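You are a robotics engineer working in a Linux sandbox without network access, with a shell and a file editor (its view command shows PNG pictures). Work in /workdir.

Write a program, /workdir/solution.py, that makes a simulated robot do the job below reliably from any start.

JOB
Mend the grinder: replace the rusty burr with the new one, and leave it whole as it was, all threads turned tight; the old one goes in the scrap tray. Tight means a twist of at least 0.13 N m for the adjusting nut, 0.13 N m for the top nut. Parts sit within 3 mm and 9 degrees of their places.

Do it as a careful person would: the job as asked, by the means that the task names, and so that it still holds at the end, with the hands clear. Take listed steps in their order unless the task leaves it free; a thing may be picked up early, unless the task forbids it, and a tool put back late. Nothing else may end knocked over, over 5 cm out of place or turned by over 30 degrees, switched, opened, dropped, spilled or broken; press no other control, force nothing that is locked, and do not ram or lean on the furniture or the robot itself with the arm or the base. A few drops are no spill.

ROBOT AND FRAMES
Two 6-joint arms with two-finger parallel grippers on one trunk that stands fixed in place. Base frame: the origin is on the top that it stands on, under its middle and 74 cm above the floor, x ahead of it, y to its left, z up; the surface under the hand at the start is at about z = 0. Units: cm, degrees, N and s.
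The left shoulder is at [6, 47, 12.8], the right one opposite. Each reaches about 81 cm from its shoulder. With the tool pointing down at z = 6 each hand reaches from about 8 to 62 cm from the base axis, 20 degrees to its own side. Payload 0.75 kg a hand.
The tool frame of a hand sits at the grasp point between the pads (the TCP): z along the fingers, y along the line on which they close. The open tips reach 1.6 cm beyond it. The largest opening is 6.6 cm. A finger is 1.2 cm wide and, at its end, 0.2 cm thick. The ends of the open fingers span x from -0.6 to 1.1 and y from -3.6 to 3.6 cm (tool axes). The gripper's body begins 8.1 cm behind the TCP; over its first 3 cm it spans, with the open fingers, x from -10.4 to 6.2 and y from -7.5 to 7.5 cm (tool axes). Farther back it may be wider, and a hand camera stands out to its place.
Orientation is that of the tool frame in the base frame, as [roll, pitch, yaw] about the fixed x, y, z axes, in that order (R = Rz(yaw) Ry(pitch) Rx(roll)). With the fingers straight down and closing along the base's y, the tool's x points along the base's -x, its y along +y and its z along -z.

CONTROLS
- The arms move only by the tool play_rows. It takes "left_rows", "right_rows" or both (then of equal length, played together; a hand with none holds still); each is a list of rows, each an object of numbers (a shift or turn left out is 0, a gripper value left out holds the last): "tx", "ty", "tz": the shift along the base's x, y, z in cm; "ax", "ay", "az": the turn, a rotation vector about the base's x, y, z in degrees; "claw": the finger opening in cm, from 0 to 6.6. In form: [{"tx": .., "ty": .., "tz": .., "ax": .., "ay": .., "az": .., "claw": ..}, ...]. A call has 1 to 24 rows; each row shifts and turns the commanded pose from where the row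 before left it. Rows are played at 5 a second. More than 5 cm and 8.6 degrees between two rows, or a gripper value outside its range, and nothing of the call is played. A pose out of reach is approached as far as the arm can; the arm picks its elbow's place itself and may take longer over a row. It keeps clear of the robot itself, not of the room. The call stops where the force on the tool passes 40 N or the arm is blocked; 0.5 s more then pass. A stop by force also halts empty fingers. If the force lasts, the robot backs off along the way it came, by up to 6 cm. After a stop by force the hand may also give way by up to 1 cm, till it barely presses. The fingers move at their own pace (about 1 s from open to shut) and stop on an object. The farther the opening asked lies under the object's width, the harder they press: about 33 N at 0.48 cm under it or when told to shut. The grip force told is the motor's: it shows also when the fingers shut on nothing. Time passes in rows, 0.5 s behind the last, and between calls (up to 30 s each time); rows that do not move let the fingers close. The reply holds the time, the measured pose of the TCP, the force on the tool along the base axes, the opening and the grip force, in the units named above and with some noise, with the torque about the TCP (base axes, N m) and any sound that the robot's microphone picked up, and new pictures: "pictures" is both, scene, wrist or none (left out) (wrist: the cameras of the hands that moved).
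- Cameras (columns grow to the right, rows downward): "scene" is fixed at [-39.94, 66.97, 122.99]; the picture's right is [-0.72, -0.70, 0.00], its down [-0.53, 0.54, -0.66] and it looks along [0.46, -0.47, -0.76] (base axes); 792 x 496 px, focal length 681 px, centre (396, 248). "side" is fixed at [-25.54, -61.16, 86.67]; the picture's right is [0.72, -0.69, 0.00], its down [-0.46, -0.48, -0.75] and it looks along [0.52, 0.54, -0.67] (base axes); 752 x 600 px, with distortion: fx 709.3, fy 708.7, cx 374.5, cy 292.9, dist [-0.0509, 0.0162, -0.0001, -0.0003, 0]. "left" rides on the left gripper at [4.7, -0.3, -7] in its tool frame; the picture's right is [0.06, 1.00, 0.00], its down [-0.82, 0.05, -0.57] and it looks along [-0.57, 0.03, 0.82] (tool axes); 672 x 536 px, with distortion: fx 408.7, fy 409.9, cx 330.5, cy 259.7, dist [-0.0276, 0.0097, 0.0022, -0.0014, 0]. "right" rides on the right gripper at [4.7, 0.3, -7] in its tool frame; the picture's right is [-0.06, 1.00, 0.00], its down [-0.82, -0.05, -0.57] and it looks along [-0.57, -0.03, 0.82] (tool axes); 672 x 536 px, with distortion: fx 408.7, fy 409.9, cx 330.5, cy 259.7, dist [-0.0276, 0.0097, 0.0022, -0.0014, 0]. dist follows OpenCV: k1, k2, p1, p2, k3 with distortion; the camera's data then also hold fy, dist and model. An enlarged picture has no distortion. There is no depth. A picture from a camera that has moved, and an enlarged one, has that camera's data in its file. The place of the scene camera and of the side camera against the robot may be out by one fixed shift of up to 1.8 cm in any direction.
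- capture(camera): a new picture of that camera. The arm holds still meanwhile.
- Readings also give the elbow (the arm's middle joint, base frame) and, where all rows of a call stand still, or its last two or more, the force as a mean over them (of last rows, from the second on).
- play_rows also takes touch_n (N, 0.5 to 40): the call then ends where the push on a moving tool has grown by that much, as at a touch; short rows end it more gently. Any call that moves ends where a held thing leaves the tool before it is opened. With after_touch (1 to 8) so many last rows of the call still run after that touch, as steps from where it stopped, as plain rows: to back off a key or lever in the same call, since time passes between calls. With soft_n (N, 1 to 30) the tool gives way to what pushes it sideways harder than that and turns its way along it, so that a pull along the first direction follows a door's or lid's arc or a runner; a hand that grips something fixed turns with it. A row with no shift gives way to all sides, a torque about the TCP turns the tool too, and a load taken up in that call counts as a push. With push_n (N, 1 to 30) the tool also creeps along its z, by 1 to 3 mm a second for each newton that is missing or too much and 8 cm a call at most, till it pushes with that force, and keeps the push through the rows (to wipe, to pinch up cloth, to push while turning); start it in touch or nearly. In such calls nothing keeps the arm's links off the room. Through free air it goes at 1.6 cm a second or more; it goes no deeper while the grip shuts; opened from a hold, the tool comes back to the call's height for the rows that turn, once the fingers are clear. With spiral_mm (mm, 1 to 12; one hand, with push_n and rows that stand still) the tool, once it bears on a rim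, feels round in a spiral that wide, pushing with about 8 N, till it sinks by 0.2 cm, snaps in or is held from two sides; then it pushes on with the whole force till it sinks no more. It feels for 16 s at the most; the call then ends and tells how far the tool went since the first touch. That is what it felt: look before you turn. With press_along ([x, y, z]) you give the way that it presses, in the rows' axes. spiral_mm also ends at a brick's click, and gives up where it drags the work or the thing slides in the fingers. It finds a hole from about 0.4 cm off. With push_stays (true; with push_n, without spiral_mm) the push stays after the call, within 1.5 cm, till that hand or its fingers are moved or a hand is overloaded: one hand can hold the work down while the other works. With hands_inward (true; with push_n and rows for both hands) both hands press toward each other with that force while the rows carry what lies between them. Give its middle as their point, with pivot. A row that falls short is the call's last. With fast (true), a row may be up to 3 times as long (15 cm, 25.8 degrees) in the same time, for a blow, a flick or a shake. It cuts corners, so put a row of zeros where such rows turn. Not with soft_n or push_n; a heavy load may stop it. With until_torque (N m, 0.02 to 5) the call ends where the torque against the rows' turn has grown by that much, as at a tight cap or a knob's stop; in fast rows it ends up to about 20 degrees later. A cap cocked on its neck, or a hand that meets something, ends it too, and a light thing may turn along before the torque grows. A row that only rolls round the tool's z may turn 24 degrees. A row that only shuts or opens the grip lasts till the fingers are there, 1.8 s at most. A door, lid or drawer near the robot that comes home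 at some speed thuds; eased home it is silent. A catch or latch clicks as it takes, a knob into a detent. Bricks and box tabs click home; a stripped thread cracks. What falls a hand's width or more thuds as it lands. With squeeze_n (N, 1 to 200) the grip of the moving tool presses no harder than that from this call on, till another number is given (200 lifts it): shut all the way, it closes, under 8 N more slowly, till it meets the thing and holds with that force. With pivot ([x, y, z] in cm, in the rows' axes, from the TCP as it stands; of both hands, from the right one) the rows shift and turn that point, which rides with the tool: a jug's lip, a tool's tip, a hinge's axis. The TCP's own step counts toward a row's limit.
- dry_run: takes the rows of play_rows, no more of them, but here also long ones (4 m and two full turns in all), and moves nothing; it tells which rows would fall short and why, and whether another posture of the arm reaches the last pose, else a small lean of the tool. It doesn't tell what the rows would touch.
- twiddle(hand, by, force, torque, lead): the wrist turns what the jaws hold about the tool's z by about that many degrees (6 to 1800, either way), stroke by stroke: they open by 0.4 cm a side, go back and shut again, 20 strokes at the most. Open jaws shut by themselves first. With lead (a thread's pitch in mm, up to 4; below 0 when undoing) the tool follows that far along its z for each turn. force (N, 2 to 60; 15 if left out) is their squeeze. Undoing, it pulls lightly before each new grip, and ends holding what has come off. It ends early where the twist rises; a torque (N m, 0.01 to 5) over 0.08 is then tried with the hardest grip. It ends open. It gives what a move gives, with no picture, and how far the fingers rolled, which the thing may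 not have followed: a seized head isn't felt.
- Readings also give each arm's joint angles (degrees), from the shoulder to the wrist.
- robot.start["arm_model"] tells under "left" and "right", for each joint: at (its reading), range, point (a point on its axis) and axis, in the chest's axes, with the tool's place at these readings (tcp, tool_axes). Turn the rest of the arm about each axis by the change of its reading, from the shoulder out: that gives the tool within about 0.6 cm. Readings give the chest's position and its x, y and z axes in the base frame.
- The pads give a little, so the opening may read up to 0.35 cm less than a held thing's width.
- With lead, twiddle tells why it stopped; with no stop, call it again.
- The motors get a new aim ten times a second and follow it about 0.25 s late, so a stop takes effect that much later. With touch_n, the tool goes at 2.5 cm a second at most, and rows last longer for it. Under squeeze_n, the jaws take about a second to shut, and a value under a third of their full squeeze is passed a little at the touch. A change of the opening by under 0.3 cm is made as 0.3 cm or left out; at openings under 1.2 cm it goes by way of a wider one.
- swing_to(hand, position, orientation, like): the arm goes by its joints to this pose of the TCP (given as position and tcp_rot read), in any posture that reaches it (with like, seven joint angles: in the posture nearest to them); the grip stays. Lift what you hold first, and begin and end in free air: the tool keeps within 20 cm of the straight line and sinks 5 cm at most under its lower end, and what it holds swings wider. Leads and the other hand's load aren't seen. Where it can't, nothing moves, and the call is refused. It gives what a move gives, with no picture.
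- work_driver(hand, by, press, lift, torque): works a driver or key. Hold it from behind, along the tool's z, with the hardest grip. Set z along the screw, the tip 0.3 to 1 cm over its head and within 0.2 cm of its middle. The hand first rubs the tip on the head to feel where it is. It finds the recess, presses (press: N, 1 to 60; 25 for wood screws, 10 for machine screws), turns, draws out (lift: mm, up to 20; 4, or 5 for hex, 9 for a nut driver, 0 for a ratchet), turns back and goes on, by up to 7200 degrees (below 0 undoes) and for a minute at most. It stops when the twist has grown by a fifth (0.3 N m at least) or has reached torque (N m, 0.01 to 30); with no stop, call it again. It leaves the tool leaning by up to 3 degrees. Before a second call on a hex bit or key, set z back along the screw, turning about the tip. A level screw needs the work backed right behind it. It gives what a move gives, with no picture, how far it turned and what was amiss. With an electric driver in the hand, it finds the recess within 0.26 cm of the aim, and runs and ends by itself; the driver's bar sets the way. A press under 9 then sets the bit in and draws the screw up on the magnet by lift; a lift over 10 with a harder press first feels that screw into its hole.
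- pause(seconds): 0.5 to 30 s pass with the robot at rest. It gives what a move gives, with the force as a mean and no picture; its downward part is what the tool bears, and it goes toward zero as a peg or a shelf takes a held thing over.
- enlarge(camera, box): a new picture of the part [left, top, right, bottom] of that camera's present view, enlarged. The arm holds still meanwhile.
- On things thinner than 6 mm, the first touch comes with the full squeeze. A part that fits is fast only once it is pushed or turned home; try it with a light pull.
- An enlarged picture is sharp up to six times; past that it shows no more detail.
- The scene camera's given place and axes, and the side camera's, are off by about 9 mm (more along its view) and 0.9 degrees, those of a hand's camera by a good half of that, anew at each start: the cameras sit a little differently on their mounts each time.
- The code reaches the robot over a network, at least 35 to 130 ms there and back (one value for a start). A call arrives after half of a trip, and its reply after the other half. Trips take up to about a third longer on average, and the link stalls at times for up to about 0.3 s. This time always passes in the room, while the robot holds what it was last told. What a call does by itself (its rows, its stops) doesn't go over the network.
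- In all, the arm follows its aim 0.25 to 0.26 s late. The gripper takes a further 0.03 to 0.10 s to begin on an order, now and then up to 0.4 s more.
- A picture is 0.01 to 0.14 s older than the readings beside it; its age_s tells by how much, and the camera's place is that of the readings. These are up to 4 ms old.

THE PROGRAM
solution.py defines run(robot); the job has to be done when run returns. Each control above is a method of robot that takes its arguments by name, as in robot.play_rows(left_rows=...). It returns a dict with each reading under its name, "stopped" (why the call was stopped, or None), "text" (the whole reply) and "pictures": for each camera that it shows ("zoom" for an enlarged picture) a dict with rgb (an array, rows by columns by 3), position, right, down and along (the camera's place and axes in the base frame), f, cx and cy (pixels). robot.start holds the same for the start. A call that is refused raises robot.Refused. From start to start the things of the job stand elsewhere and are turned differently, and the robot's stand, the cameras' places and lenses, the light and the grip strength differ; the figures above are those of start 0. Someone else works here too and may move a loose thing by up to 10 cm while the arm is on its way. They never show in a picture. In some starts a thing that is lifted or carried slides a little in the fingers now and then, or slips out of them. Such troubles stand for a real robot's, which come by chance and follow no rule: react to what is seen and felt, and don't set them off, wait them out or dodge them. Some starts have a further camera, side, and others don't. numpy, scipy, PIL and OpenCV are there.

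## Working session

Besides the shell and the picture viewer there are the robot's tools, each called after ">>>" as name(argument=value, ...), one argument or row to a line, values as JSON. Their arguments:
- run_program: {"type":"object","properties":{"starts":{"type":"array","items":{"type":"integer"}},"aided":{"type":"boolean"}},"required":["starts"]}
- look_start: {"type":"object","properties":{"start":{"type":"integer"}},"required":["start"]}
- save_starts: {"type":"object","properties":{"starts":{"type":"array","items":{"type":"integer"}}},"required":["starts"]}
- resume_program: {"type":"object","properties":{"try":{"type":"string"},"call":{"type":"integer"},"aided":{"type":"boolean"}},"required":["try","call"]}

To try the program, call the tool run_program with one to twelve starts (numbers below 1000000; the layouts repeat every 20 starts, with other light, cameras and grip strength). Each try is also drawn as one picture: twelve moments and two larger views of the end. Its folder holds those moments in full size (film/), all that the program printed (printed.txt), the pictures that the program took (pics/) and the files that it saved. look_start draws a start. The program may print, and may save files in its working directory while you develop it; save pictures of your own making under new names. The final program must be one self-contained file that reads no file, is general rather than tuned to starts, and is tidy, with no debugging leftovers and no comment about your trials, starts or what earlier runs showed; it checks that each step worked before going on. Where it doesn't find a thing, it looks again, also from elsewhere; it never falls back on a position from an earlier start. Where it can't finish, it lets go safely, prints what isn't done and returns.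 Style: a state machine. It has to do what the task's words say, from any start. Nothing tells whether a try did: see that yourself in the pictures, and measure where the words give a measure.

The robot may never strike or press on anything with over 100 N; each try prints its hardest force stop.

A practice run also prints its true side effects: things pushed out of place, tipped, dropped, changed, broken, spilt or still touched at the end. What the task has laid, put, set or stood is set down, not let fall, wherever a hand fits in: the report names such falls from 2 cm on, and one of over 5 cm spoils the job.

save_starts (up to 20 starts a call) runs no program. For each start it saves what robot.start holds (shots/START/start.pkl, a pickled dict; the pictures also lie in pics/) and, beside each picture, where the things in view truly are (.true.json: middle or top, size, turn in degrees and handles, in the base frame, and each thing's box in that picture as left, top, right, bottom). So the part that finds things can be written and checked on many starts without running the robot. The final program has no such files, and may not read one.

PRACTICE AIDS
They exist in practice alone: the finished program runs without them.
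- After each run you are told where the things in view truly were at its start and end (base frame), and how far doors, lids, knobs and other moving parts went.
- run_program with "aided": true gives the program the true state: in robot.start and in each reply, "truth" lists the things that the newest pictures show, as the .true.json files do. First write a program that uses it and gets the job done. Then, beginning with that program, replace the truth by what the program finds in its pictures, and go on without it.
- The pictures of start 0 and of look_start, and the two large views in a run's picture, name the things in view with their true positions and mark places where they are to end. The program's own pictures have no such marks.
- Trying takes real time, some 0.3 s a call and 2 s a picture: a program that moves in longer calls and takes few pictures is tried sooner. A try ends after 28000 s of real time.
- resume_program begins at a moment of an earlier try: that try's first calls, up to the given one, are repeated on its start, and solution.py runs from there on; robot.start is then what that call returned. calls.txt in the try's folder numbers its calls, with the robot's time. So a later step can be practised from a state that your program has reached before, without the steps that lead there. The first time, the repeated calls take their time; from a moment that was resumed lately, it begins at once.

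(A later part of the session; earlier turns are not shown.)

View /workdir/runs/022_start10/film.png

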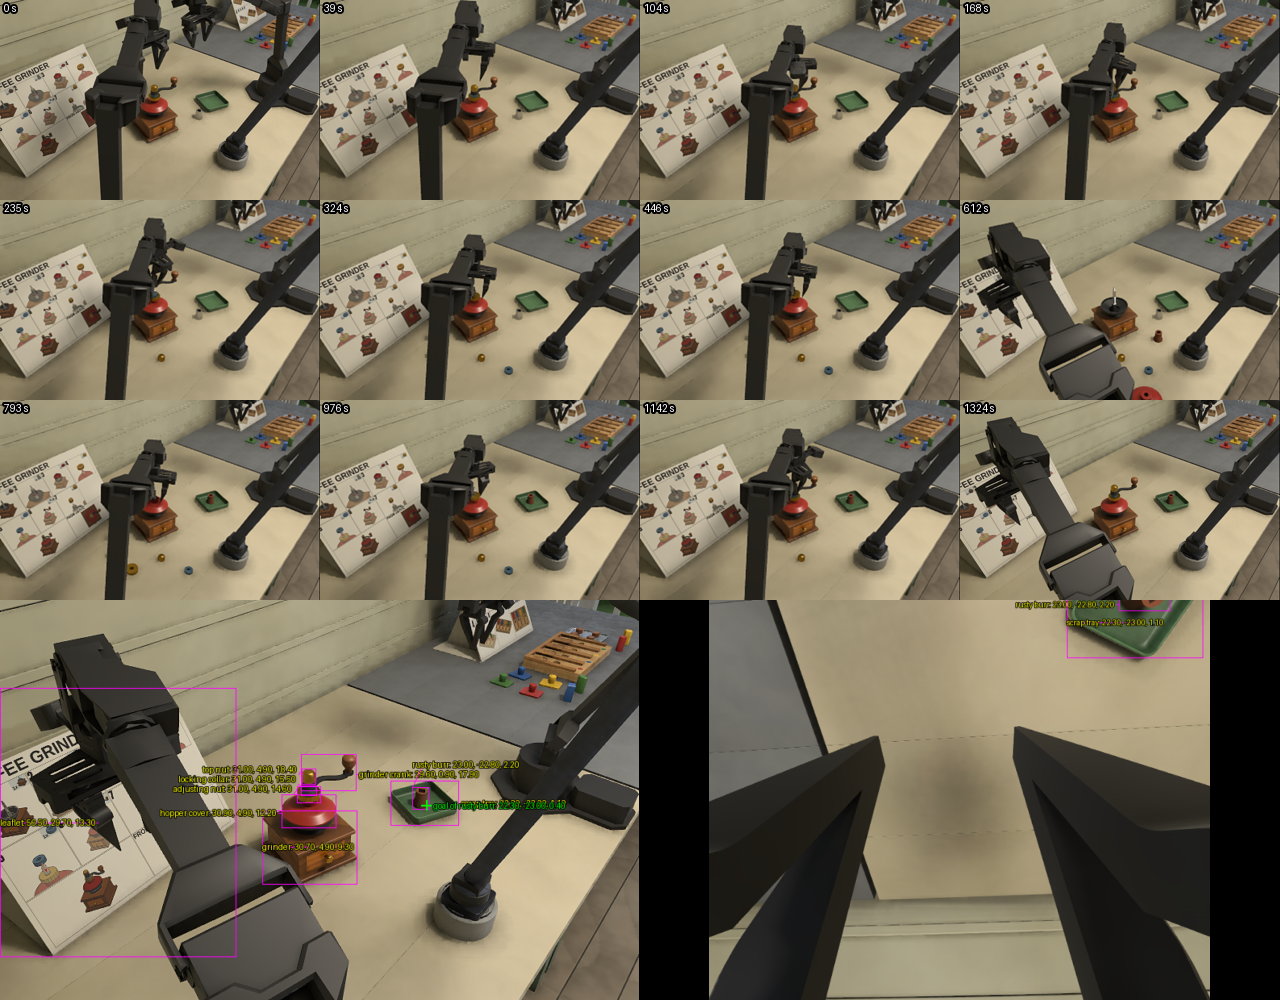

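```bash
cd /workdir && sed -n '76,400p' runs/022_start10/log.txt | grep -v "sight d\|settle n[0-5] \|allows True" | sed -E 's/^ *([0-9]+) +[0-9]+ +/\1 /; s/ +/ /g; s/0\./\./g' | cut -c1-165 | awk '/== unscrew/{u=1} /-- unscrew/{u=0} !(u && /close|settle/)'
```

```text
123 creep True to 19.50 miss [.04 .1 .08] Fz -4 -3 Fxy [-4. 5.] 
124 rise .01 T[[3.7, 4.9] z.0 y-106.0 t0] T[[31.0, 4.8] z19.4 y-38.0 t0] .91/306
125 hold d[-.01 -.01 .07 2.03 -2.49 .15] on [ .01 .02 19.57] y0 t3.2 T[[31.0, 4.8] z19.4 y-38.0 t0] .81/52
125 -- lift_off left grinder [ 3.85 4.93 253.53] T[[3.7, 4.9] z.0 y-106.0 t0] 
125 == park top nut
130 hold d[ . .02 -.01 .36 -.12 -.12] on [ -7.33 -15.78 4.71] y-29 t.3 T[[18.0, 16.3] z4.4 y-67.0 t3] .88/52
137 creep False to .14 miss [.15 1.34 .59] Fz 0 -0 1 1 1 9 Fxy [-.8 -1. ] 
142 creep True to 3.26 miss [.3 .35 .34] Fz -3 -3 -2 Fxy [ .2 -.5] 
143 spot top nut r2 True [18.04 15.78 .06] y-136 t.0 d[ .04 .06 -.08 -.76] T[[18.2, 15.8] z.0 y-67.0 t0] .76/62
143 -- park left grinder [ 3.85 4.93 253.53] T[[3.7, 4.9] z.0 y-106.0 t0] 
143 == lift_off crank
154 creep True to 17.00 miss [.11 .1 .21] Fz 1 2 2 2 2 Fxy [ 1. -3.6] 
155 gauge crank True 16.14 T[[29.7, .7] z15.2 y-106.0 t6] .84/190
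161 settle n6 miss [.04 .1 .28] 
162 close w2.49 g26 F[-.9 1.9 .9] roll -45 
164 creep True to 16.81 miss [.02 .13 .25] Fz -3 -5 Fxy [ .9 -.8] 
165 rise -.01 T[[3.7, 5.0] z.0 y-106.0 t0] T[[29.7, .7] z15.9 y-106.0 t5] .90/307
168 creep True to 18.06 miss [.07 .21 .31] Fz -3 -4 -2 Fxy [-3.2 6.2] 
169 rise -.0 T[[3.7, 5.0] z.0 y-106.0 t0] T[[29.7, .8] z17.1 y-106.0 t6] .90/311
173 creep True to 19.36 miss [.08 .24 .33] Fz -4 -3 -3 -3 Fxy [-3.9 5. ] 
174 rise -.0 T[[3.7, 5.0] z.0 y-106.0 t0] T[[29.6, .7] z18.4 y-107.0 t6] .90/323
175 hold d[-.02 -.07 -.04 -.44 5.34 .15] on [-.07 -.13 19.32] y-0 t5.6 T[[29.6, .7] z18.4 y-107.0 t6] .83/174
175 -- lift_off left grinder [ 3.81 4.98 253.67] T[[3.7, 5.0] z.0 y-106.0 t0] 
175 == park crank
180 hold d[-. . . .2 .08 -.09] on [-2.92 -5.05 4.73] y61 t.7 T[[35.1, 23.3] z4.7 y-46.0 t1] .94/173
190 creep False to -.01 miss [.19 1.19 .57] Fz 1 2 1 0 0 2 9 Fxy [-2.3 1.5] 
195 creep True to 3.19 miss [.04 .05 .51] Fz -2 -2 -3 Fxy [-.4 .4] 
196 spot crank r2 True [32.17 25.97 -.02] y-45 t.0 d[-.02 . -.02 -.06] T[[35.5, 22.8] z.0 y-45.0 t0] .94/188
196 -- park left grinder [ 3.81 4.98 253.67] T[[3.7, 5.0] z.0 y-106.0 t0] 
196 == lift_off collar
209 creep True to 16.09 miss [.16 .03 .2 ] Fz 2 3 2 3 2 2 2 Fxy [ 1.9 -2.8] 
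210 gauge collar True 15.12 T[[31.0, 4.9] z15.1 y-106.0 t0] .99/96
216 settle n6 miss [.06 .03 .16] 
217 close w2.69 g26 F[-.7 -.3 .9] roll -0 
219 creep True to 15.74 miss [.02 .18 .01] Fz -3 -3 Fxy [-1.4 2.6] 
220 rise .0 T[[3.7, 5.0] z.0 y-106.0 t0] T[[3.9, 4.9] z15.7 y-106.0 t0] .91/289
225 creep True to 17.92 miss [.01 .16 .35] Fz -2 -1 -3 -2 -2 Fxy [-1.6 2.3] 
226 rise -.0 T[[3.7, 5.0] z.0 y-106.0 t0] T[[3.9, 4.9] z17.9 y-106.0 t0] .91/264
230 creep True to 19.45 miss [.2 .15 .4 ] Fz -3 -3 -3 -2 Fxy [-3.5 5.3] 
231 rise -.01 T[[3.7, 5.0] z.0 y-106.0 t0] T[[3.8, 4.8] z19.4 y-107.0 t0] .91/265
232 hold d[-.01 -.04 -.04 -.15 .19 -.27] on [ .18 -.13 19.41] y-1 t.4 T[[3.8, 4.8] z19.4 y-107.0 t0] .96/113
232 -- lift_off left grinder [ 3.79 4.99 253.57] T[[3.7, 5.0] z.0 y-106.0 t0] 
232 == park collar
237 hold d[ .01 . -. -.07 -.37 .51] on [ -2.83 -24.5 4.59] y-28 t.4 T[[8.3, 14.6] z4.6 y-135.0 t0] .93/113
246 creep False to .03 miss [.08 1.23 .46] Fz 2 2 2 2 0 6 13 Fxy [-2. 3.3] 
251 creep True to 3.24 miss [.1 .04 .11] Fz -3 -3 -2 Fxy [.6 .3] 
252 spot collar r2 True [ 7.93 13.99 .03] y-135 t.0 d[-.02 -.06 -. .06] T[[8.1, 13.9] z.0 y-135.0 t0] .99/111
252 -- park left grinder [ 3.79 4.99 253.57] T[[3.7, 5.0] z.0 y-106.0 t0] 
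252 == unscrew adjusting nut
266 creep True to 14.96 miss [.2 .04 .18] Fz 3 1 2 2 2 1 2 2 Fxy [ 1.8 -3.1] 
267 gauge adjusting nut True 14.03 T[[31.0, 4.9] z14.0 y-106.0 t0] .77/158
277 gauge adjusting nut True 14.02 T[[31.0, 4.9] z14.0 y-106.0 t0] .78/168
290 gauge adjusting nut True 14.19 T[[31.0, 4.9] z14.2 y-157.0 t0] .73/169
297 gauge adjusting nut True 14.33 T[[31.0, 4.9] z14.3 y163.0 t0] .74/168
310 gauge adjusting nut True 14.49 T[[31.0, 4.9] z14.5 y121.0 t0] .76/164
316 gauge adjusting nut True 14.63 T[[31.0, 4.9] z14.6 y81.0 t0] .77/169
322 gauge adjusting nut True 14.79 T[[31.0, 4.9] z14.8 y4.0 t0] .76/168
333 gauge adjusting nut True 14.96 T[[31.0, 4.9] z14.9 y-1.0 t0] .76/174
341 gauge adjusting nut True 15.09 T[[31.0, 4.9] z15.1 y-41.0 t0] .73/166
348 gauge adjusting nut True 15.07 T[[31.0, 4.9] z15.1 y-8.0 t0] .79/173
353 -- unscrew left grinder [ 3.81 4.95 253.64] T[[3.7, 5.0] z.0 y-106.0 t0] 
353 == lift_off adjusting nut
356 gauge adjusting nut True 15.08 T[[31.0, 4.8] z15.1 y-12.0 t0] .75/173
361 close w4.12 g26 F[ .2 -2.4 -1.2] roll -0 
363 creep True to 15.68 miss [.04 .21 .4 ] Fz -3 -4 Fxy [-4. 5.7] 
364 rise -.01 T[[3.7, 5.0] z.0 y-106.0 t0] T[[31.0, 4.9] z15.6 y-119.0 t0] .99/206
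369 creep True to 17.50 miss [.15 .24 .3 ] Fz -1 -3 -3 -4 -3 Fxy [-1.3 1.3] 
370 rise -.01 T[[3.7, 5.0] z.0 y-106.0 t0] T[[31.1, 5.1] z17.5 y-119.0 t0] .99/201
375 creep True to 19.52 miss [.05 .08 .33] Fz -4 -4 -3 -3 -4 Fxy [-2.4 4.5] 
376 rise -.02 T[[3.7, 5.0] z.0 y-106.0 t0] T[[3.9, 4.9] z19.5 y-119.0 t0] .98/199
377 hold d[-.06 -. -. .04 .11 .18] on [-.06 -.05 19.52] y0 t.3 T[[3.9, 4.9] z19.5 y-119.0 t0] .81/167
377 -- lift_off left grinder [ 3.8 4.96 253.57] T[[3.7, 5.0] z.0 y-106.0 t0] 
377 == park adjusting nut
382 hold d[ . . -. .06 -.01 -.11] on [-18.28 -15. 4.62] y17 t.5 T[[21.9, 26.6] z4.6 y-103.0 t0] .82/167
391 creep False to -.00 miss [.17 1.2 .54] Fz -1 1 1 1 1 4 14 Fxy [-3.8 3.5] 
396 creep True to 3.28 miss [.15 .1 .55] Fz -2 -3 -3 Fxy [-.4 -.2] 
397 spot adjusting nut r2 True [22.14 25.83 -.01] y-90 t.0 d[ .03 .04 -.01 .22] T[[22.4, 25.7] z.0 y-103.0 t0] .83/159
397 -- park left grinder [ 3.8 4.96 253.57] T[[3.7, 5.0] z.0 y-106.0 t0] 
397 == lift_off cover
413 creep True to 13.44 miss [.18 .26 .5 ] Fz 2 3 3 1 2 2 2 1 1 1 Fxy [ 3. -3.5] 
414 gauge cover True 1.32 T[[31.0, 4.9] z1.3 y-106.0 t0] .97/216
418 close w3.05 g26 F[-2.4 4.3 -.1] roll -0 
420 creep True to 11.22 miss [.04 .1 .01] Fz -4 -3 Fxy [-.7 .5] 
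421 rise -.0 T[[3.7, 5.0] z.0 y-106.0 t0] T[[31.1, 4.8] z11.2 y-106.0 t0] .96/129
426 creep True to 13.28 miss [.07 .04 .19] Fz -4 -4 -3 -3 -4 Fxy [-.4 -.2] 
427 rise .0 T[[3.7, 5.0] z.0 y-106.0 t0] T[[31.1, 4.8] z13.3 y-106.0 t0] .39/97
432 creep True to 15.54 miss [.11 .18 .43] Fz -4 -4 -4 -4 -3 Fxy [-3.6 5.3] 
433 rise .0 T[[3.7, 5.0] z.0 y-106.0 t0] T[[31.1, 4.8] z15.5 y-106.0 t0] .03/160
437 creep True to 17.86 miss [.16 .38 .45] Fz -3 -4 -4 -4 Fxy [-2.9 5.1] 
438 rise .0 T[[3.7, 5.0] z.0 y-106.0 t0] T[[31.1, 4.7] z17.9 y-106.0 t1] .02/147
442 creep True to 19.74 miss [.22 .14 .4 ] Fz -5 -4 -5 -5 Fxy [-2.9 6.8] 
443 rise .0 T[[3.7, 5.0] z.0 y-106.0 t0] T[[31.2, 4.7] z19.7 y-106.0 t0] .06/169
444 hold d[-.02 .08 .04 .25 .03 -.16] on [ .11 .26 19.78] y0 t.5 T[[31.2, 4.7] z19.7 y-106.0 t0] .97/239
444 -- lift_off left grinder [ 3.77 4.98 253.58] T[[3.7, 5.0] z.0 y-106.0 t0] 
444 == park cover
449 hold d[ . . -. .01 .05 -.23] on [-1.79 -33.11 4.6 ] y-29 t.3 T[[2.3, 24.6] z4.6 y-135.0 t0] .97/240
457 creep False to -.03 miss [.23 1.17 .48] Fz 0 0 -1 -0 1 9 Fxy [-.5 .8] 
462 creep True to 5.69 miss [.22 .08 .44] Fz -3 -3 -2 Fxy [.7 . ] 
463 spot cover r2 True [ 2.03 23.77 -.02] y-135 t.0 d[-.04 .04 .01 -.06] T[[2.2, 23.7] z.0 y-134.0 t0] .97/239
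463 -- park left grinder [ 3.77 4.98 253.58] T[[3.7, 5.0] z.0 y-106.0 t0] 
463 == lift_off rusty burr
482 creep True to 11.52 miss [.32 .17 .48] Fz 2 2 2 2 2 1 3 2 2 2 1 1 2 Fxy [-.1 -1.3] 
483 gauge rusty burr True 8.22 T[[31.0, 4.9] z8.2 y-106.0 t0] .75/132
489 close w2.44 g26 F[-1.6 2.8 .4] roll -0 
491 creep True to 8.75 miss [.02 .28 .22] Fz -2 -2 Fxy [ 1.1 -3.1] 
492 rise -.0 T[[3.7, 5.0] z.0 y-106.0 t0] T[[31.0, 4.9] z8.7 y-106.0 t0] .96/469
498 creep True to 11.18 miss [.01 .49 .61] Fz -3 -4 -4 -4 -4 -4 Fxy [ .8 -.6] 
499 rise .02 T[[3.7, 5.0] z.0 y-106.0 t0] T[[31.0, 4.9] z11.2 y-106.0 t1] .98/397
506 creep True to 14.00 miss [.1 .31 .41] Fz -4 -3 -3 -3 -3 -3 -1 Fxy [ 1.7 -2.3] 
507 rise .01 T[[3.7, 5.0] z.0 y-106.0 t0] T[[31.0, 4.8] z14.0 y-106.0 t0] 1.00/283
513 creep True to 16.87 miss [.14 .09 .16] Fz -3 -4 -3 -2 -4 -5 Fxy [-4.2 6.7] 
514 rise .01 T[[3.7, 5.0] z.0 y-106.0 t0] T[[31.0, 4.8] z16.8 y-106.0 t0] 1.00/262
520 creep True to 19.70 miss [.06 .1 .38] Fz -3 -2 -5 -3 -4 -4 Fxy [-1.5 3.6] 
521 rise .02 T[[3.7, 5.0] z.0 y-106.0 t0] T[[31.0, 4.9] z19.7 y-106.0 t0] 1.00/232
522 hold d[-.04 -.03 .02 -.13 .27 .19] on [-.03 .03 19.72] y0 t.0 T[[31.0, 4.9] z19.7 y-106.0 t0] .99/146
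522 -- lift_off left grinder [ 3.77 5.01 253.53] T[[3.7, 5.0] z.0 y-106.0 t0] 
522 == park rusty burr
527 hold d[ . .01 . .12 -.03 .05] on [ 9.04 -14.61 4.07] y-28 t.5 T[[14.3, .3] z4.0 y-135.0 t0] .99/146
539 creep False to .04 miss [.42 1.24 1.37] Fz -1 0 0 1 1 -1 1 2 14 Fxy [-.1 1.1] 
544 creep True to 5.56 miss [.06 .18 .21] Fz -2 -2 -2 Fxy [-.3 -.3] 
545 spot rusty burr r2 True [14.03 -.34 .05] y-136 t.0 d[-.02 -.09 .02 -.2 ] T[[14.2, -.5] z.0 y-135.0 t0] .98/145
545 -- park left grinder [ 3.77 5.01 253.53] T[[3.7, 5.0] z.0 y-106.0 t0] 
545 == pick_up rusty burr
552 spot rusty burr r2 True [14.04 -.31 -.03] y-135 t.0 d[-.03 -.01 -.08 .3 ] T[[14.2, -.5] z.0 y-135.0 t0] 1.00/141
556 creep True to 2.90 miss [.11 .32 .33] Fz 0 0 1 Fxy [-.2 -.3] 
557 spot rusty burr r2 True [14.02 -.3 -.08] y-135 t.0 d[ . -.02 -.05 . ] T[[14.2, -.5] z.0 y-135.0 t0] .99/178
564 settle n7 miss [.01 .03 .41] 
565 close w2.40 g26 F[-.1 .9 3.7] roll -3 
567 hold d[.02 .01 .06 .09 .26 .13] on [ 1.08 -14.54 2.31] y-29 t.9 T[[14.2, -.7] z2.3 y-135.0 t1] .99/147
567 -- pick_up right grinder [ 3.77 5.01 253.53] T[[3.7, 5.0] z.0 y-106.0 t0] 
567 == scrap rusty burr
572 spot tray r2 True [ 22.8 -22.66 -.84] y-25 t.0 d[ .18 .07 -.16 -.22] T[[22.3, -23.0] z0 y65.0 tNone] .98/96
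576 hold d[ . . -. .04 -.05 -.09] on [28.88 .19 5.25] y-43 t.5 T[[22.8, -22.9] z5.0 y-149.0 t0] .99/147
583 creep False to .52 miss [.14 1.32 .28] Fz -0 -2 0 1 -0 13 Fxy [ 1.3 -.2] 
588 creep True to 5.60 miss [.22 .16 .19] Fz -2 -3 -2 Fxy [1.3 .6] 
589 spot rusty burr r2 True [ 22.95 -22.67 .56] y-150 t.0 d[-. .01 .04 .31] T[[23.0, -22.8] z.4 y-15.0 t0] .98/150
589 -- scrap right grinder [ 3.77 5.01 253.53] T[[3.7, 5.0] z.0 y-106.0 t0] 
589 == pick_up burr
596 spot burr r2 True [ 21.1 -11.11 .06] y15 t.0 d[-.17 .17 .11 -5.29] T[[21.2, -11.2] z.0 y105.0 t0] .96/146
601 creep True to 3.18 miss [.05 .12 .22] Fz 2 1 -1 Fxy [ 3. -8.2] 
602 spot burr r2 True [ 21.1 -11.13 .07] y16 t.0 d[-.01 -.02 .01 .24] T[[21.2, -11.2] z.0 y105.0 t0] .93/173
605 close w2.39 g26 F[-1.6 8.7 -.4] roll -13 
607 hold d[ .03 .02 -. .11 .04 -.09] on [18.06 -4.68 2.54] y122 t.7 T[[21.3, -11.1] z2.4 y106.0 t1] .94/146
607 -- pick_up left grinder [ 3.77 5.01 253.53] T[[3.7, 5.0] z.0 y-106.0 t0] 
607 == fit_on burr
611 hold d[ . .01 -. .13 -.03 . ] on [-.42 -.02 21.06] y180 t.4 T[[31.1, 5.3] z21.0 y163.0 t0] .95/147
617 hold! d[ .01 .02 .02 .05 -.08 -.03] on [-.06 -.11 19.1 ] y-180 t.3 T[[3.9, 5.0] z19.0 y164.0 t0] .94/146 .93/325
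627 settle n10 miss [.08 .13 .53] 
665 creep False to 8.24 miss [.08 .64 .96] Fz 2 1 0 1 1 -1 1 1 1 1 0 -1 2 0 -3 1 2 -2 0 -1 0 0 -2 -0 1 -3 1 2 0 1 -0 1 2 -2 0 0 1 9 Fxy [-1.7 .3] 
668 hold d[ .03 -.06 -.03 -.3 -.69 -.17] on [.06 .09 8.22] y180 t.9 T[[31.0, 4.8] z8.2 y163.0 t0] .80/145
671 gauge burr True 8.25 T[[31.0, 4.8] z8.2 y163.0 t0] .83/140
671 -- fit_on left grinder [ 3.74 4.99 253.8 ] T[[3.7, 5.0] z.0 y-106.0 t0] 
671 == pick_up cover
677 spot cover r2 True [ 1.95 23.77 -.06] y-135 t.0 d[ .05 -.05 -.04 .1 ] T[[2.2, 23.7] z.0 y-134.0 t0] .93/236
683 creep True to 3.50 miss [.15 .06 .51] Fz 2 2 2 Fxy [-.8 -.3] 
684 spot cover r2 True [ 1.98 23.81 -.02] y-135 t.0 d[-.05 -.01 .04 -.32] T[[2.2, 23.7] z.0 y-134.0 t0] .97/271
687 close w3.05 g26 F[-.8 -3.5 . ] roll 12 
689 hold d[-.09 -.03 .01 .02 -.09 .18] on [-1.35 -32.78 2.84] y-29 t.1 T[[2.3, 24.0] z2.9 y-134.0 t0] .97/242
689 -- pick_up left grinder [ 3.74 4.99 253.8 ] T[[3.7, 5.0] z.0 y-106.0 t0] 
689 == fit_on cover
694 hold d[-. -.01 -. -.02 -.07 -.35] on [-7.42 4.56 19.86] y-0 t1.7 T[[37.5, 1.6] z19.6 y-106.0 t2] .96/242
701 hold! d[-. . .01 -.01 .03 .17] on [-.13 .07 19.08] y1 t.4 T[[31.1, 5.0] z19.0 y-105.0 t0] .96/241 .96/345
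709 settle n8 miss [.07 .09 .36] 
741 creep False to 1.30 miss [.1 .6 .67] Fz 2 2 2 1 1 1 2 -2 1 1 1 1 1 1 1 -2 2 1 1 1 0 0 1 -0 -1 0 0 0 -1 1 0 11 Fxy [ 1.2 -1.2] 
744 hold d[-.04 -.02 -. -.55 .67 .22] on [-.06 -.08 1.32] y0 t.1 T[[3.9, 4.9] z1.3 y-106.0 t0] .85/240
747 gauge cover True 1.32 T[[3.9, 4.9] z1.3 y-106.0 t0] .94/233
747 -- fit_on left grinder [ 3.76 4.97 253.69] T[[3.7, 5.0] z.0 y-106.0 t0] 
747 == pick_up adjusting nut
753 spot adjusting nut r2 True [22.12 25.82 -.02] y-89 t.0 d[ .01 -.02 -.01 .78] T[[22.4, 25.7] z.0 y-103.0 t0] .92/127
760 creep True to 1.07 miss [.07 .02 .29] Fz 2 2 2 2 Fxy [ .6 -.9] 
761 spot adjusting nut r2 True [22.11 25.85 .02] y-90 t.0 d[-.02 -.01 .03 -.58] T[[22.4, 25.7] z.0 y-103.0 t0] .78/190
763 close w4.12 g26 F[-.7 -1.2 4.8] roll 10 
765 hold d[. .01 .01 .09 .09 .44] on [-17.7 -14.27 2.95] y17 t.3 T[[22.3, 25.8] z2.9 y-103.0 t0] .79/168
765 -- pick_up left grinder [ 3.76 4.97 253.69] T[[3.7, 5.0] z.0 y-106.0 t0] 
765 == fit_on adjusting nut
770 hold d[-. . .01 -.02 .05 -.04] on [ .22 .26 2.43] y0 t.9 T[[31.1, 4.6] z2.3 y-12.0 t1] .79/168
775 hold! d[-. -.01 .02 .09 -.17 -.65] on [-.02 -.04 19.15] y-1 t.2 T[[3.9, 4.9] z19.1 y-12.0 t0] .79/168 .75/419
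790 creep False to 15.09 miss [.03 .59 .9 ] Fz 2 0 0 1 -0 1 1 1 1 1 0 1 -0 5 6 Fxy [ 3.6 -6.7] 
793 hold d[ .01 .01 -.02 -.87 .76 -.21] on [ .04 .07 15.07] y-0 t.6 T[[31.0, 4.9] z15.1 y-119.0 t0] .68/169 .68/169
796 gauge adjusting nut True 15.10 T[[31.0, 4.9] z15.1 y-119.0 t0] .73/169
796 -- fit_on left grinder [ 3.59 5.26 253.73] T[[3.7, 5.0] z.0 y-106.0 t0] 
796 == screw_on adjusting nut
799 gauge adjusting nut True 15.11 T[[31.0, 4.9] z15.1 y-119.0 t0] .73/168
806 settle n7 miss [.07 .02 .2 ] 
813 gauge adjusting nut True 15.08 T[[31.0, 4.9] z15.1 y-119.0 t0] .78/177
819 settle n6 miss [.05 .07 .29] 
820 close w4.10 g26 F[ 2.8 -4.8 1.6] roll 159 
825 gauge adjusting nut True 14.94 T[[31.0, 4.9] z14.9 y-81.0 t0] .76/172
827 close w4.14 g26 F[-2.6 2.9 1.4] roll 160 
828 -- screw_on left Trouble('the left arm did not get through (stopped in row 6 (left hand): the torque grew by the amount asked; the commanded pose is now the meas
828 == recover adjusting nut
838 creep True to 21.88 miss [.03 1.02 1.4 ] Fz -2 -1 -2 -2 -2 0 -4 -4 Fxy [-2.5 6.3] 
838 -- recover left grinder [ 3.61 5.29 253.92] T[[3.7, 5.0] z.0 y-106.0 t0] 
838 == take_stock adjusting nut
842 -- take_stock left grinder [ 3.52 5.34 253.97] T[[3.7, 5.0] z.0 y-106.0 t0] 
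842 == screw_on adjusting nut
854 creep True to 15.97 miss [.02 .03 .3 ] Fz 2 2 1 2 2 1 2 Fxy [ 1.2 -2.2] 
855 gauge adjusting nut True 14.92 T[[31.0, 4.9] z14.9 y-166.0 t0] .75/159
865 settle n10 miss [.06 .11 .65] 
872 gauge adjusting nut True 14.84 T[[31.0, 4.9] z14.9 y-166.0 t0] .77/166
874 close w4.12 g26 F[ 1.3 -3. 1.1] roll 160 
879 gauge adjusting nut True 14.72 T[[3.9, 4.9] z14.7 y-123.0 t0] .79/172
883 close w4.08 g26 F[-1.4 2.3 2.3] roll 160 
888 gauge adjusting nut True 14.59 T[[3.9, 4.9] z14.5 y-85.0 t0] .79/172
890 close w4.15 g26 F[-1.1 3.7 .6] roll 160 
895 gauge adjusting nut True 14.43 T[[3.9, 4.9] z14.4 y-44.0 t0] .76/165
898 close w4.10 g26 F[ .5 -2.6 2.2] roll 160 
903 gauge adjusting nut True 14.28 T[[3.9, 4.9] z14.2 y.0 t0] .78/169
904 close w4.08 g26 F[-2.2 2.4 -.3] roll 160 
933 tighten False idle .00 Mz .05 .01 .05 .04 .07 .05 .05 .02 .03 .06 .00 .01 .03 .04 -.01 .04 .00 .06 .06 .03 .02 .04 .01 .06 .05 .02 .02 .03 .03 
937 gauge adjusting nut True 14.12 T[[3.9, 4.9] z14.1 y3.0 t0] .80/164
938 close w4.08 g26 F[-.8 1.1 .1] roll 160 
953 tighten True idle .00 Mz .02 .03 .02 .05 .02 .04 .03 -.01 .07 .05 .03 .00 .01 .29 .39 
956 gauge adjusting nut True 14.08 T[[3.9, 4.9] z14.0 y-125.0 t0] .75/161
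```

```bash
cd /workdir && cat > dev/lg.sh <<'E'
# lg.sh run from to [exclude-regex]
awk -v a=$2 -v b=$3 '$1>=a && $1<=b' /workdir/runs/$1/log.txt | grep -v "allows True" | grep -Ev "${4:-sight d|settle n[0-5] }" | sed -E 's/^ *([0-9]+) +[0-9]+ +/\1 /; s/ +/ /g; s/([^0-9])0\./\1./g; s/\.0 / /g; s/\[ /[/g; s/ \]/]/g; s/adjusting nut/adj/; s/ miss//; s/ True//' | cut -c1-${W:-175}
E
bash dev/lg.sh 022_start10 957 1400 "sight d|settle|close|spot|gauge top" | head -70
```

```text
967 creep to 1.15 [.07 . .56] Fz 2 2 2 2 Fxy [-.5 -.1] 
972 hold d[.03 .02 .01 -.43 .37 .19] on [-2.47 -24.34 2.89] y-28 t1.2 T[[8.1, 14.1] z2.9 y-135 t1] .93/113
972 -- pick_up left grinder [30.57 5.33 253.77] T[[30.7, 4.9] z y-107 t0] 
972 == fit_on collar
977 hold d[-. . -. .05 .26 .32] on [.35 .12 20.71] y0 t.5 T[[30.9, 4.6] z20.6 y-107 t0] .83/113
982 hold! d[-.01 -.01 .02 .02 -.04 -1.69] on [-.06 -.11 19.08] y-2 t.6 T[[30.8, 5.0] z19 y-107 t1] .96/113 .93/288
1002 creep False to 15.14 [.06 .64 .87] Fz 1 2 2 2 1 0 2 1 1 2 2 1 0 4 5 14 Fxy [. -1.9] 
1005 hold d[. . -.01 -.75 .81 .57] on [.01 .02 15.12] y0 t.2 T[[30.9, 4.9] z15.1 y-106 t0] .79/112
1008 gauge collar 15.13 T[[30.9, 4.9] z15.1 y-106 t0] .96/98
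1008 -- fit_on left grinder [30.68 5.14 253.66] T[[30.7, 4.9] z y-107 t0] 
1008 == pick_up crank
1021 creep to 1.35 [.26 .17 .85] Fz 2 2 2 3 Fxy [1.3 .6] 
1027 hold d[. .08 . .29 -.25 -.5] on [-20.64 -4.64 2.79] y61 t.4 T[[35.5, 23.0] z2.7 y-45 t0] .91/164
1027 -- pick_up left grinder [30.68 5.14 253.66] T[[30.7, 4.9] z y-107 t0] 
1027 == fit_on crank
1032 hold d[. -.01 . -.52 .03 .05] on [.1 .28 20.62] y0 t1.1 T[[30.0, .7] z20.4 y-107 t1] .85/169
1041 hold! d[-.01 . .02 .14 .2 -.07] on [.05 .03 19.07] y0 t.3 T[[29.7, .8] z19 y-106 t0] .82/168 .86/246
1057 creep False to 16.05 [.08 .65 .56] Fz 0 1 1 -0 1 0 2 1 2 1 1 6 Fxy [1.2 -1.6] 
1060 hold d[-.3 -.05 .29 -.66 .9 .41] on [-.24 -.01 16.34] y0 t.9 T[[29.7, .8] z16 y-107 t1] .64/173 .64/173
1061 creep to 16.66 [.21 .18 .75] Fz -3 Fxy [1. -.2] 
1064 hold! d[.26 .04 -.26 .7 -.25 -.3] on [.02 .07 16.39] y0 t.4 T[[29.8, .8] z16.4 y-106 t1] .52/178 .65/168 .66/244
1077 creep False to 16.05 [.09 .65 .54] Fz 1 1 2 5 5 8 Fxy [1.9 -3.2] 
1080 hold d[-.26 -.05 .25 -.79 .95 .38] on [-.22 .01 16.3] y0 t.8 T[[29.7, .7] z16 y-107 t0] .58/170 .60/172
1081 creep to 16.55 [.22 .25 .81] Fz -5 Fxy [-.7 1.1] 
1084 hold! d[.23 .05 -.22 .6 -.01 -.4] on [.01 .06 16.33] y-0 t.8 T[[29.7, .7] z16.4 y-107 t1] .55/171 .63/167 .68/247
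1098 creep False to 16.06 [.1 .66 .41] Fz 3 2 6 8 Fxy [.8 .2] 
1101 hold d[-.25 -.05 .23 -.89 1.03 .32] on [-.24 -.01 16.31] y0 t1 T[[29.7, .7] z16 y-107 t0] .63/172 .63/172
1102 creep to 16.63 [.31 .18 1.02] Fz -5 Fxy [-1.4 4.4] 
1105 hold! d[.23 .04 -.21 .58 -.02 -.34] on [-.01 .06 16.42] y0 t.7 T[[29.8, .7] z16.3 y-107 t0] .53/172 .61/167 .68/246
1111 creep False to 16.10 [.07 .7 .63] Fz 2 0 -0 1 6 Fxy [.7 -1.7] 
1114 hold d[.13 .01 -.15 -.09 .21 -.12] on [.14 .06 15.96] y0 t.4 T[[29.8, .7] z16 y-107 t0] .57/169 .63/165
1117 gauge crank 16.17 T[[29.8, .7] z15.2 y-107 t6] .57/181 .58/185
1117 -- fit_on left grinder [30.74 5.13 252.01] T[[30.7, 4.9] z y-107 t0] 
1117 == pick_up top nut
1129 creep to 1.04 [.08 .03 .45] Fz 1 1 3 2 Fxy [1.2 -.5] 
1134 hold d[-.04 -. .06 .9 -1.2 -.] on [-6.6 -15.51 2.92] y-27 t1.4 T[[18.2, 16.0] z2.8 y-68 t0] .84/51
1134 -- pick_up left grinder [30.74 5.13 252.01] T[[30.7, 4.9] z y-107 t0] 
1134 == fit_on top nut
1139 hold d[. -.01 .06 1.45 -1.56 -.25] on [.19 .23 20.61] y-1 t1.6 T[[31.1, 4.6] z20.3 y-41 t2] .87/52
1144 hold! d[-. -.01 .01 -.66 -.25 -.16] on [.06 .02 19.19] y-0 t.6 T[[31.0, 4.8] z18.9 y-39 t3] .88/52 .72/132
1151 creep False to 18.16 [.03 .76 .9] Fz 2 1 2 4 6 14 Fxy [2.9 -3.4] 
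1154 hold d[-.02 .01 .02 1.73 .16 .12] on [-.02 -.03 18.19] y-0 t2.5 T[[30.9, 4.9] z18 y-42 t0] .77/52
1157 -- fit_on left grinder [30.76 5.06 253.4] T[[30.7, 4.9] z y-107 t0] 
1157 == screw_on top nut
1255 tighten idle -.01 Mz .06 .06 .02 -.01 .05 .07 .00 .04 .07 .05 .04 .04 .02 .02 .05 .03 .06 .05 .03 .09 .02 .16 .15 .20 .23 .24 .27 
1258 -- screw_on left grinder [30.79 5.02 253.59] T[[30.7, 4.9] z y-107 t0] 
1258 == inspect top nut
1265 -- inspect right grinder [30.79 5.02 253.59] T[[30.7, 4.9] z y-107 t0] 
```

```bash
cd /workdir && for r in 3 2 13; do echo "# $r"; grep -- "^ *[0-9]* *[0-9]* -- " runs/022_start$r/log.txt | sed -E 's/^ *([0-9]+) +[0-9]+ -- ([a-z_]+) [a-z]+ (.{0,50}).*T\[(.*) z.* y(.*) t.*/\1 \2 \4 \5 \3/; s/ grinder \[.*//' | awk '{k=$3 $4 $5; if (k!=p || /Trouble/) print; p=k}' | head -16 | cut -c1-100; done
```

```text
# 3
34 survey [27.2, 11.2] -105.0 
430 park [27.2, 11.2] -105.0 Trouble('the left arm did not get through (stopped
1002 pick_up [27.2, 11.2] -105.0 Trouble('the fingers do not get round the collar')
1131 fit_on [27.2, 11.2] -105.0 Trouble('the crank is not to be seen on the shaft'
1301 screw_on [28.2, 9.2] -90.0 Trouble('the grinder is not where it was') grinder
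1307 recover [26.2, 9.1] -90.0 
# 2
34 survey [30.6, 10.3] -103.0 
382 unscrew [30.8, 10.6] -100.0 
957 screw_on [29.6, 11.9] -113.0 
1260 screw_on [29.0, 12.0] -115.0 Trouble('the left arm did not get through (stopped
1267 recover [29.3, 11.9] -115.0 
# 13
35 survey [13.7, -11.7] -82.0 
435 lift_off [13.7, -11.9] -84.0 Trouble('the right arm did not get through (stoppe
449 take_stock [13.7, -11.9] -84.0 Trouble('the grinder is not where it was') grinder
454 take_stock [13.7, -11.9] -84.0 Trouble('the grinder is not where it was') grinder
460 take_stock [13.7, -11.9] -84.0 Trouble('the grinder is not where it was') grinder
465 take_stock [13.7, -11.9] -84.0 Trouble('the grinder is not where it was') grinder
470 take_stock [13.7, -11.9] -84.0 Trouble('the grinder is not where it was') grinder
476 take_stock [13.7, -11.9] -84.0 Trouble('the grinder is not where it was') grinder
481 take_stock [13.7, -11.9] -84.0 Trouble('the grinder is not where it was') grinder
486 take_stock [13.7, -11.9] -84.0 Trouble('the grinder is not where it was') grinder
492 take_stock [13.7, -11.9] -84.0 Trouble('the grinder is not where it was') grinder
497 take_stock [13.7, -11.9] -84.0 Trouble('the grinder is not where it was') grinder
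502 take_stock [13.7, -11.9] -84.0 Trouble('the grinder is not where it was') grinder
508 take_stock [13.7, -11.9] -84.0 Trouble('the grinder is not where it was') grinder
513 take_stock [13.7, -11.9] -84.0 Trouble('the grinder is not where it was') grinder
518 take_stock [13.7, -11.9] -84.0 Trouble('the grinder is not where it was') grinder
```

```bash
cd /workdir && echo "#3"; bash dev/lg.sh 022_start3 420 470 "settle|sight" | head -22; bash dev/lg.sh 022_start3 990 1002;  echo; bash dev/lg.sh 022_start3 1112 1150 | head -16; echo; bash dev/lg.sh 022_start3 1285 1302; echo "#13"; bash dev/lg.sh 022_start13 418 455 "settle"
```

```text
#3
424 creep to 19.42 [.09 .18 .39] Fz -4 -4 -4 -3 -4 Fxy [-.2 .1] 
425 rise .02 T[[27.2, 11.2] z y-105 t0] T[[27.6, 11.1] z19.4 y-112 t1] .98/162
426 hold d[-.01 .03 . -.18 .18 .11] on [-.05 .11 19.42] y0 t.6 T[[27.6, 11.1] z19.4 y-112 t1] .77/171
426 -- lift_off left grinder [27.34 11.47 256.33] T[[27.2, 11.2] z y-105 t0] 
426 == park adj
430 -- park left Trouble('the left arm did not get through (stopped in row 7 (left hand): the held thing left the tool; the commanded pose is now the measured one)') grinder [
430 == recover adj
450 creep to 22.45 [.08 .45 1.06] Fz -3 -3 -3 -3 -3 -2 -3 -2 -3 -2 -2 -2 -2 -2 -3 -2 -2 -2 Fxy [.6 .8] 
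450 -- recover left grinder [27.34 11.47 256.33] T[[27.2, 11.2] z y-105 t0] 
450 == take_stock cover
454 -- take_stock left grinder [27.35 11.48 256.28] T[[27.2, 11.2] z y-105 t0] 
454 == search cover
458 spot adj r36 [1.9 16.07 .02] y-180 t d[-.11 -.08 .02 .14] T[[2.0, 16.2] z y177 t0] 1.00/36
458 -- search left grinder [27.35 11.48 256.28] T[[27.2, 11.2] z y-105 t0] 
458 == lift_off cover
994 spot collar r2 [36.31 35.85 -.11] y-88 t d[.09 .13 -.09 3.48] T[[36.9, 35.5] z y-90 t0] .99/91
1001 creep to 1.03 [.27 .02 .63] Fz 3 1 2 1 Fxy [.2 -.3] 
1002 spot collar r2 False [36.31 35.85 -.11] y-88 t d[-. -. . .] T[[38.6, 40.8] z y-83 t0] .11/117
1002 spot collar r12 [37.86 41.19 -.05] y-83 t d[-5.27 1.77 .05 4.99] T[[38.6, 40.8] z y-83 t0] .99/147
1002 -- pick_up left Trouble('the fingers do not get round the collar') grinder [27.37 11.35 256.] T[[27.2, 11.2] z y-105 t0] 
1002 == recover adj

1125 creep False to 16.03 [.1 .63 .94] Fz 1 -1 1 1 0 2 2 1 1 1 2 5 13 Fxy [-1.2 .4] 
1128 hold d[-.13 -. .16 -.15 1.29 -.08] on [-.14 -.05 16.21] y-0 t.5 T[[26.4, 7.0] z16 y-105 t0] .81/208
1131 gauge crank False 16.21 T[[26.3, 6.9] z15.2 y-105 t6] .45/222 .45/223
1131 -- fit_on left Trouble('the crank is not to be seen on the shaft') grinder [27.32 11.35 258.48] T[[27.2, 11.2] z y-105 t0] 
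1131 == recover collar
1140 creep to 22.44 [.23 .46 .79] Fz -1 -2 -2 -1 -3 -2 -2 Fxy [-1.9 2.3] 
1140 -- recover left grinder [27.32 11.35 258.48] T[[27.2, 11.2] z y-105 t0] 
1140 == take_stock collar
1145 gauge crank 16.08 T[[26.3, 6.9] z15.2 y-105 t6] .79/97
1145 -- take_stock left grinder [27.35 11.37 256.38] T[[27.2, 11.2] z y-105 t0] 
1145 == pick_up top nut
1150 spot top nut r2 [32.1 25.89 -.2] y-89 t d[.13 .12 -.14 .37] T[[32.5, 25.6] z y-15 t0] .90/52

1297 tighten False idle .01 Mz .06 .03 .03 .02 .03 .03 .03 .04 .01 .00 .01 .03 .05 .00 .02 .07 .01 .05 .04 .00 .03 .06 .09 .23 .26 .26 .26 .24 .11 .12 .06 .04 .10 .44 
1301 gauge top nut RAISED 17.56 T[[30.5, 9.3] z18 y-53 t12] 
1301 -- screw_on left Trouble('the grinder is not where it was') grinder [27.45 11.32 256.34] T[[28.2, 9.2] z-.1 y-90 t12] 
1301 == recover top nut
#13
422 creep to 13.82 [.07 .12 .53] Fz 1 2 1 1 2 2 2 2 2 2 Fxy [.1 .4] 
423 sight d[.02 -.03 -.03 -. -.02 .05] .90/163 .90/163
423 gauge cover 10.30 T[[14.0, -11.7] z10.3 y-82 t0] .95/204
427 close w3.05 g32 F[-.1 .1 .] roll 4 
429 creep to 11.02 [.02 .08 .4] Fz -4 -3 Fxy [-.1 1.4] 
430 rise  T[[13.7, -11.7] z y-82 t0] T[[13.9, -11.7] z11 y-82 t0] .25/93
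435 creep RAISED to 12.77 [.28 .46 1.24] Fz -2 -4 -4 -2 -1 Fxy [.6 1.2] 
435 -- lift_off right Trouble('the right arm did not get through (stopped in row 1 (right hand): the held thing left the tool; the commanded pose is now the measured one)') gr
435 == recover cover
445 creep to 22.16 [.12 .74 1.41] Fz -2 -2 -2 -2 -2 -2 -2 -2 Fxy [. .2] 
445 -- recover right grinder [14.06 -11.64 278.94] T[[13.7, -11.9] z y-84 t0] 
445 == take_stock rusty burr
449 sight d[-. . -. -. . -.] .49/374 .49/374
449 -- take_stock right Trouble('the grinder is not where it was') grinder [14.06 -11.64 278.94] T[[13.7, -11.9] z y-84 t0] 
449 == recover rusty burr
451 -- recover right grinder [14.06 -11.64 278.94] T[[13.7, -11.9] z y-84 t0] 
451 == take_stock rusty burr
454 sight d[. . . -. -. .] .42/329 .42/329
454 -- take_stock right Trouble('the grinder is not where it was') grinder [14.06 -11.64 278.94] T[[13.7, -11.9] z y-84 t0] 
454 == recover rusty burr
```

```bash
cd /workdir && echo "#2"; bash dev/lg.sh 022_start2 280 382 "settle|sight" | head -24 | cut -c1-80; bash dev/lg.sh 022_start2 895 957 "settle" | cut -c1-230; bash dev/lg.sh 022_start2 1225 1262; grep -h "tighten True" runs/022_start*/log.txt | sed -E 's/.*idle (.{5}).*(.{55})$/\1 \2/'
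```

```text
#2
283 creep False to -.13 [.06 1.07 .29] Fz 2 2 1 2 0 3 17 Fxy [.2 3.4] 
288 creep to 2.81 [.31 .24 .43] Fz -4 -4 -3 Fxy [.2 -.3] 
289 spot collar r2 [5.95 14.05 -.09] y-91 t d[.01 -.02 .04 -.53] T[[5.8, 14.0] z
289 -- park left grinder [30.99 10.26 257.27] T[[30.6, 10.3] z y-103 t0] 
289 == unscrew adj
303 creep to 14.79 [.33 .21 .34] Fz 2 2 2 2 2 2 0 1 Fxy [1.2 -1.8] 
304 gauge adj 14.04 T[[30.9, 10.2] z14 y-103 t0] .79/153
310 gauge adj 14.02 T[[30.9, 10.2] z14 y-103 t0] .75/161
315 close w4.06 g26 F[-1.2 1.4 .6] roll -159 
320 gauge adj 14.17 T[[31.0, 10.5] z14.2 y-148 t0] .77/159
325 close w4.13 g26 F[-2.2 4.5 -1.] roll -159 
330 gauge adj 14.33 T[[31.0, 10.5] z14.3 y173 t0] .68/160 .71/164
333 close w4.11 g26 F[2. -3. -.1] roll -159 
338 gauge adj 14.48 T[[31.0, 10.5] z14.5 y133 t0] .71/160
342 close w4.00 g26 F[-2.8 3.9 -.1] roll -159 
347 gauge adj 14.64 T[[31.0, 10.5] z14.6 y93 t0] .71/160
349 close w4.11 g26 F[1.7 -2.2 2.5] roll -158 
354 gauge adj 14.79 T[[31.0, 10.6] z14.8 y52 t0] .73/159
356 close w4.11 g26 F[-.3 1.5 2.1] roll -160 
361 gauge adj 14.96 T[[31.0, 10.6] z14.9 y10 t0] .67/163 .67/163
363 close w4.03 g25 F[1.6 -1.6 -.5] roll -159 
368 gauge adj 15.08 T[[31.1, 10.5] z15.1 y-29 t0] .72/168
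371 close w4.11 g26 F[1. -1.3 .6] roll -160 
376 gauge adj 15.09 T[[31.0, 10.5] z15.1 y-66 t0] .68/157 .68/159
919 tighten False idle .00 Mz .03 -.02 .02 .03 .03 .03 .03 .05 .05 .03 .03 .04 .03 .07 .07 .02 .02 -.01 .05 .05 .04 .02 .08 .04 .02 .05 .01 .03 
923 sight d[-.95 -1.08 .02 .05 -.02 -10.89] .15/225 .92/253
923 gauge adj 14.16 T[[30.1, 11.8] z14.1 y131 t0] .78/154
931 close w4.08 g26 F[.1 -.6 .8] roll 162 
954 tighten idle .00 Mz .05 .03 .00 .04 .03 .05 -.02 .03 .00 .02 .01 .02 .02 .03 .02 .01 .07 .05 .01 .04 .00 .39 .39 
957 sight d[.08 -.26 -.01 -.21 .19 -1.83] .80/253 .80/253
957 gauge adj 14.08 T[[29.9, 11.8] z14 y-126 t0] .78/157
957 -- screw_on left grinder [30.03 11.89 247.34] T[[29.6, 11.9] z y-113 t0] 
957 == pick_up collar
1225 gauge top nut 17.57 T[[29.9, 11.8] z17.5 y-157 t0] .86/71
1226 close w2.42 g26 F[-.2 -.5 -.4] roll 160 
1260 tighten RAISED idle .00 Mz .02 -.01 .04 .02 .02 .07 .04 .07 .03 .05 .04 .04 .04 .05 .03 .09 .06 .05 .05 .07 .10 .10 .16 .20 .22 .21 .25 .25 .18 .15 .12 .13 .10 .02 
1260 -- screw_on left Trouble('the left arm did not get through (stopped in row 2 (left hand): the held thing left the tool; the commanded pose is now the measured one)') grin
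1260 == recover top nut
0.00  .02 0.04 0.03 -0.01 0.07 0.05 0.03 0.00 0.01 0.29 0.39 
-0.01 0.06 0.05 0.03 0.09 0.02 0.16 0.15 0.20 0.23 0.24 0.27 
0.00  0.02 0.03 0.02 0.01 0.07 0.05 0.01 0.04 0.00 0.39 0.39 
1303 1450   tighten True idle 0.00 Mz 0.26 0.20 0.22 0.23 0.15 0.12 0.17 0.19 0.25 0.29 
0.02  0.01 0.03 0.00 0.01 0.07 0.29 0.25 0.13 0.02 0.53 0.62 
1341 1564   tighten True idle -0.01 Mz 0.21 0.22 0.17 0.18 0.09 0.10 0.17 0.32 0.33 
```

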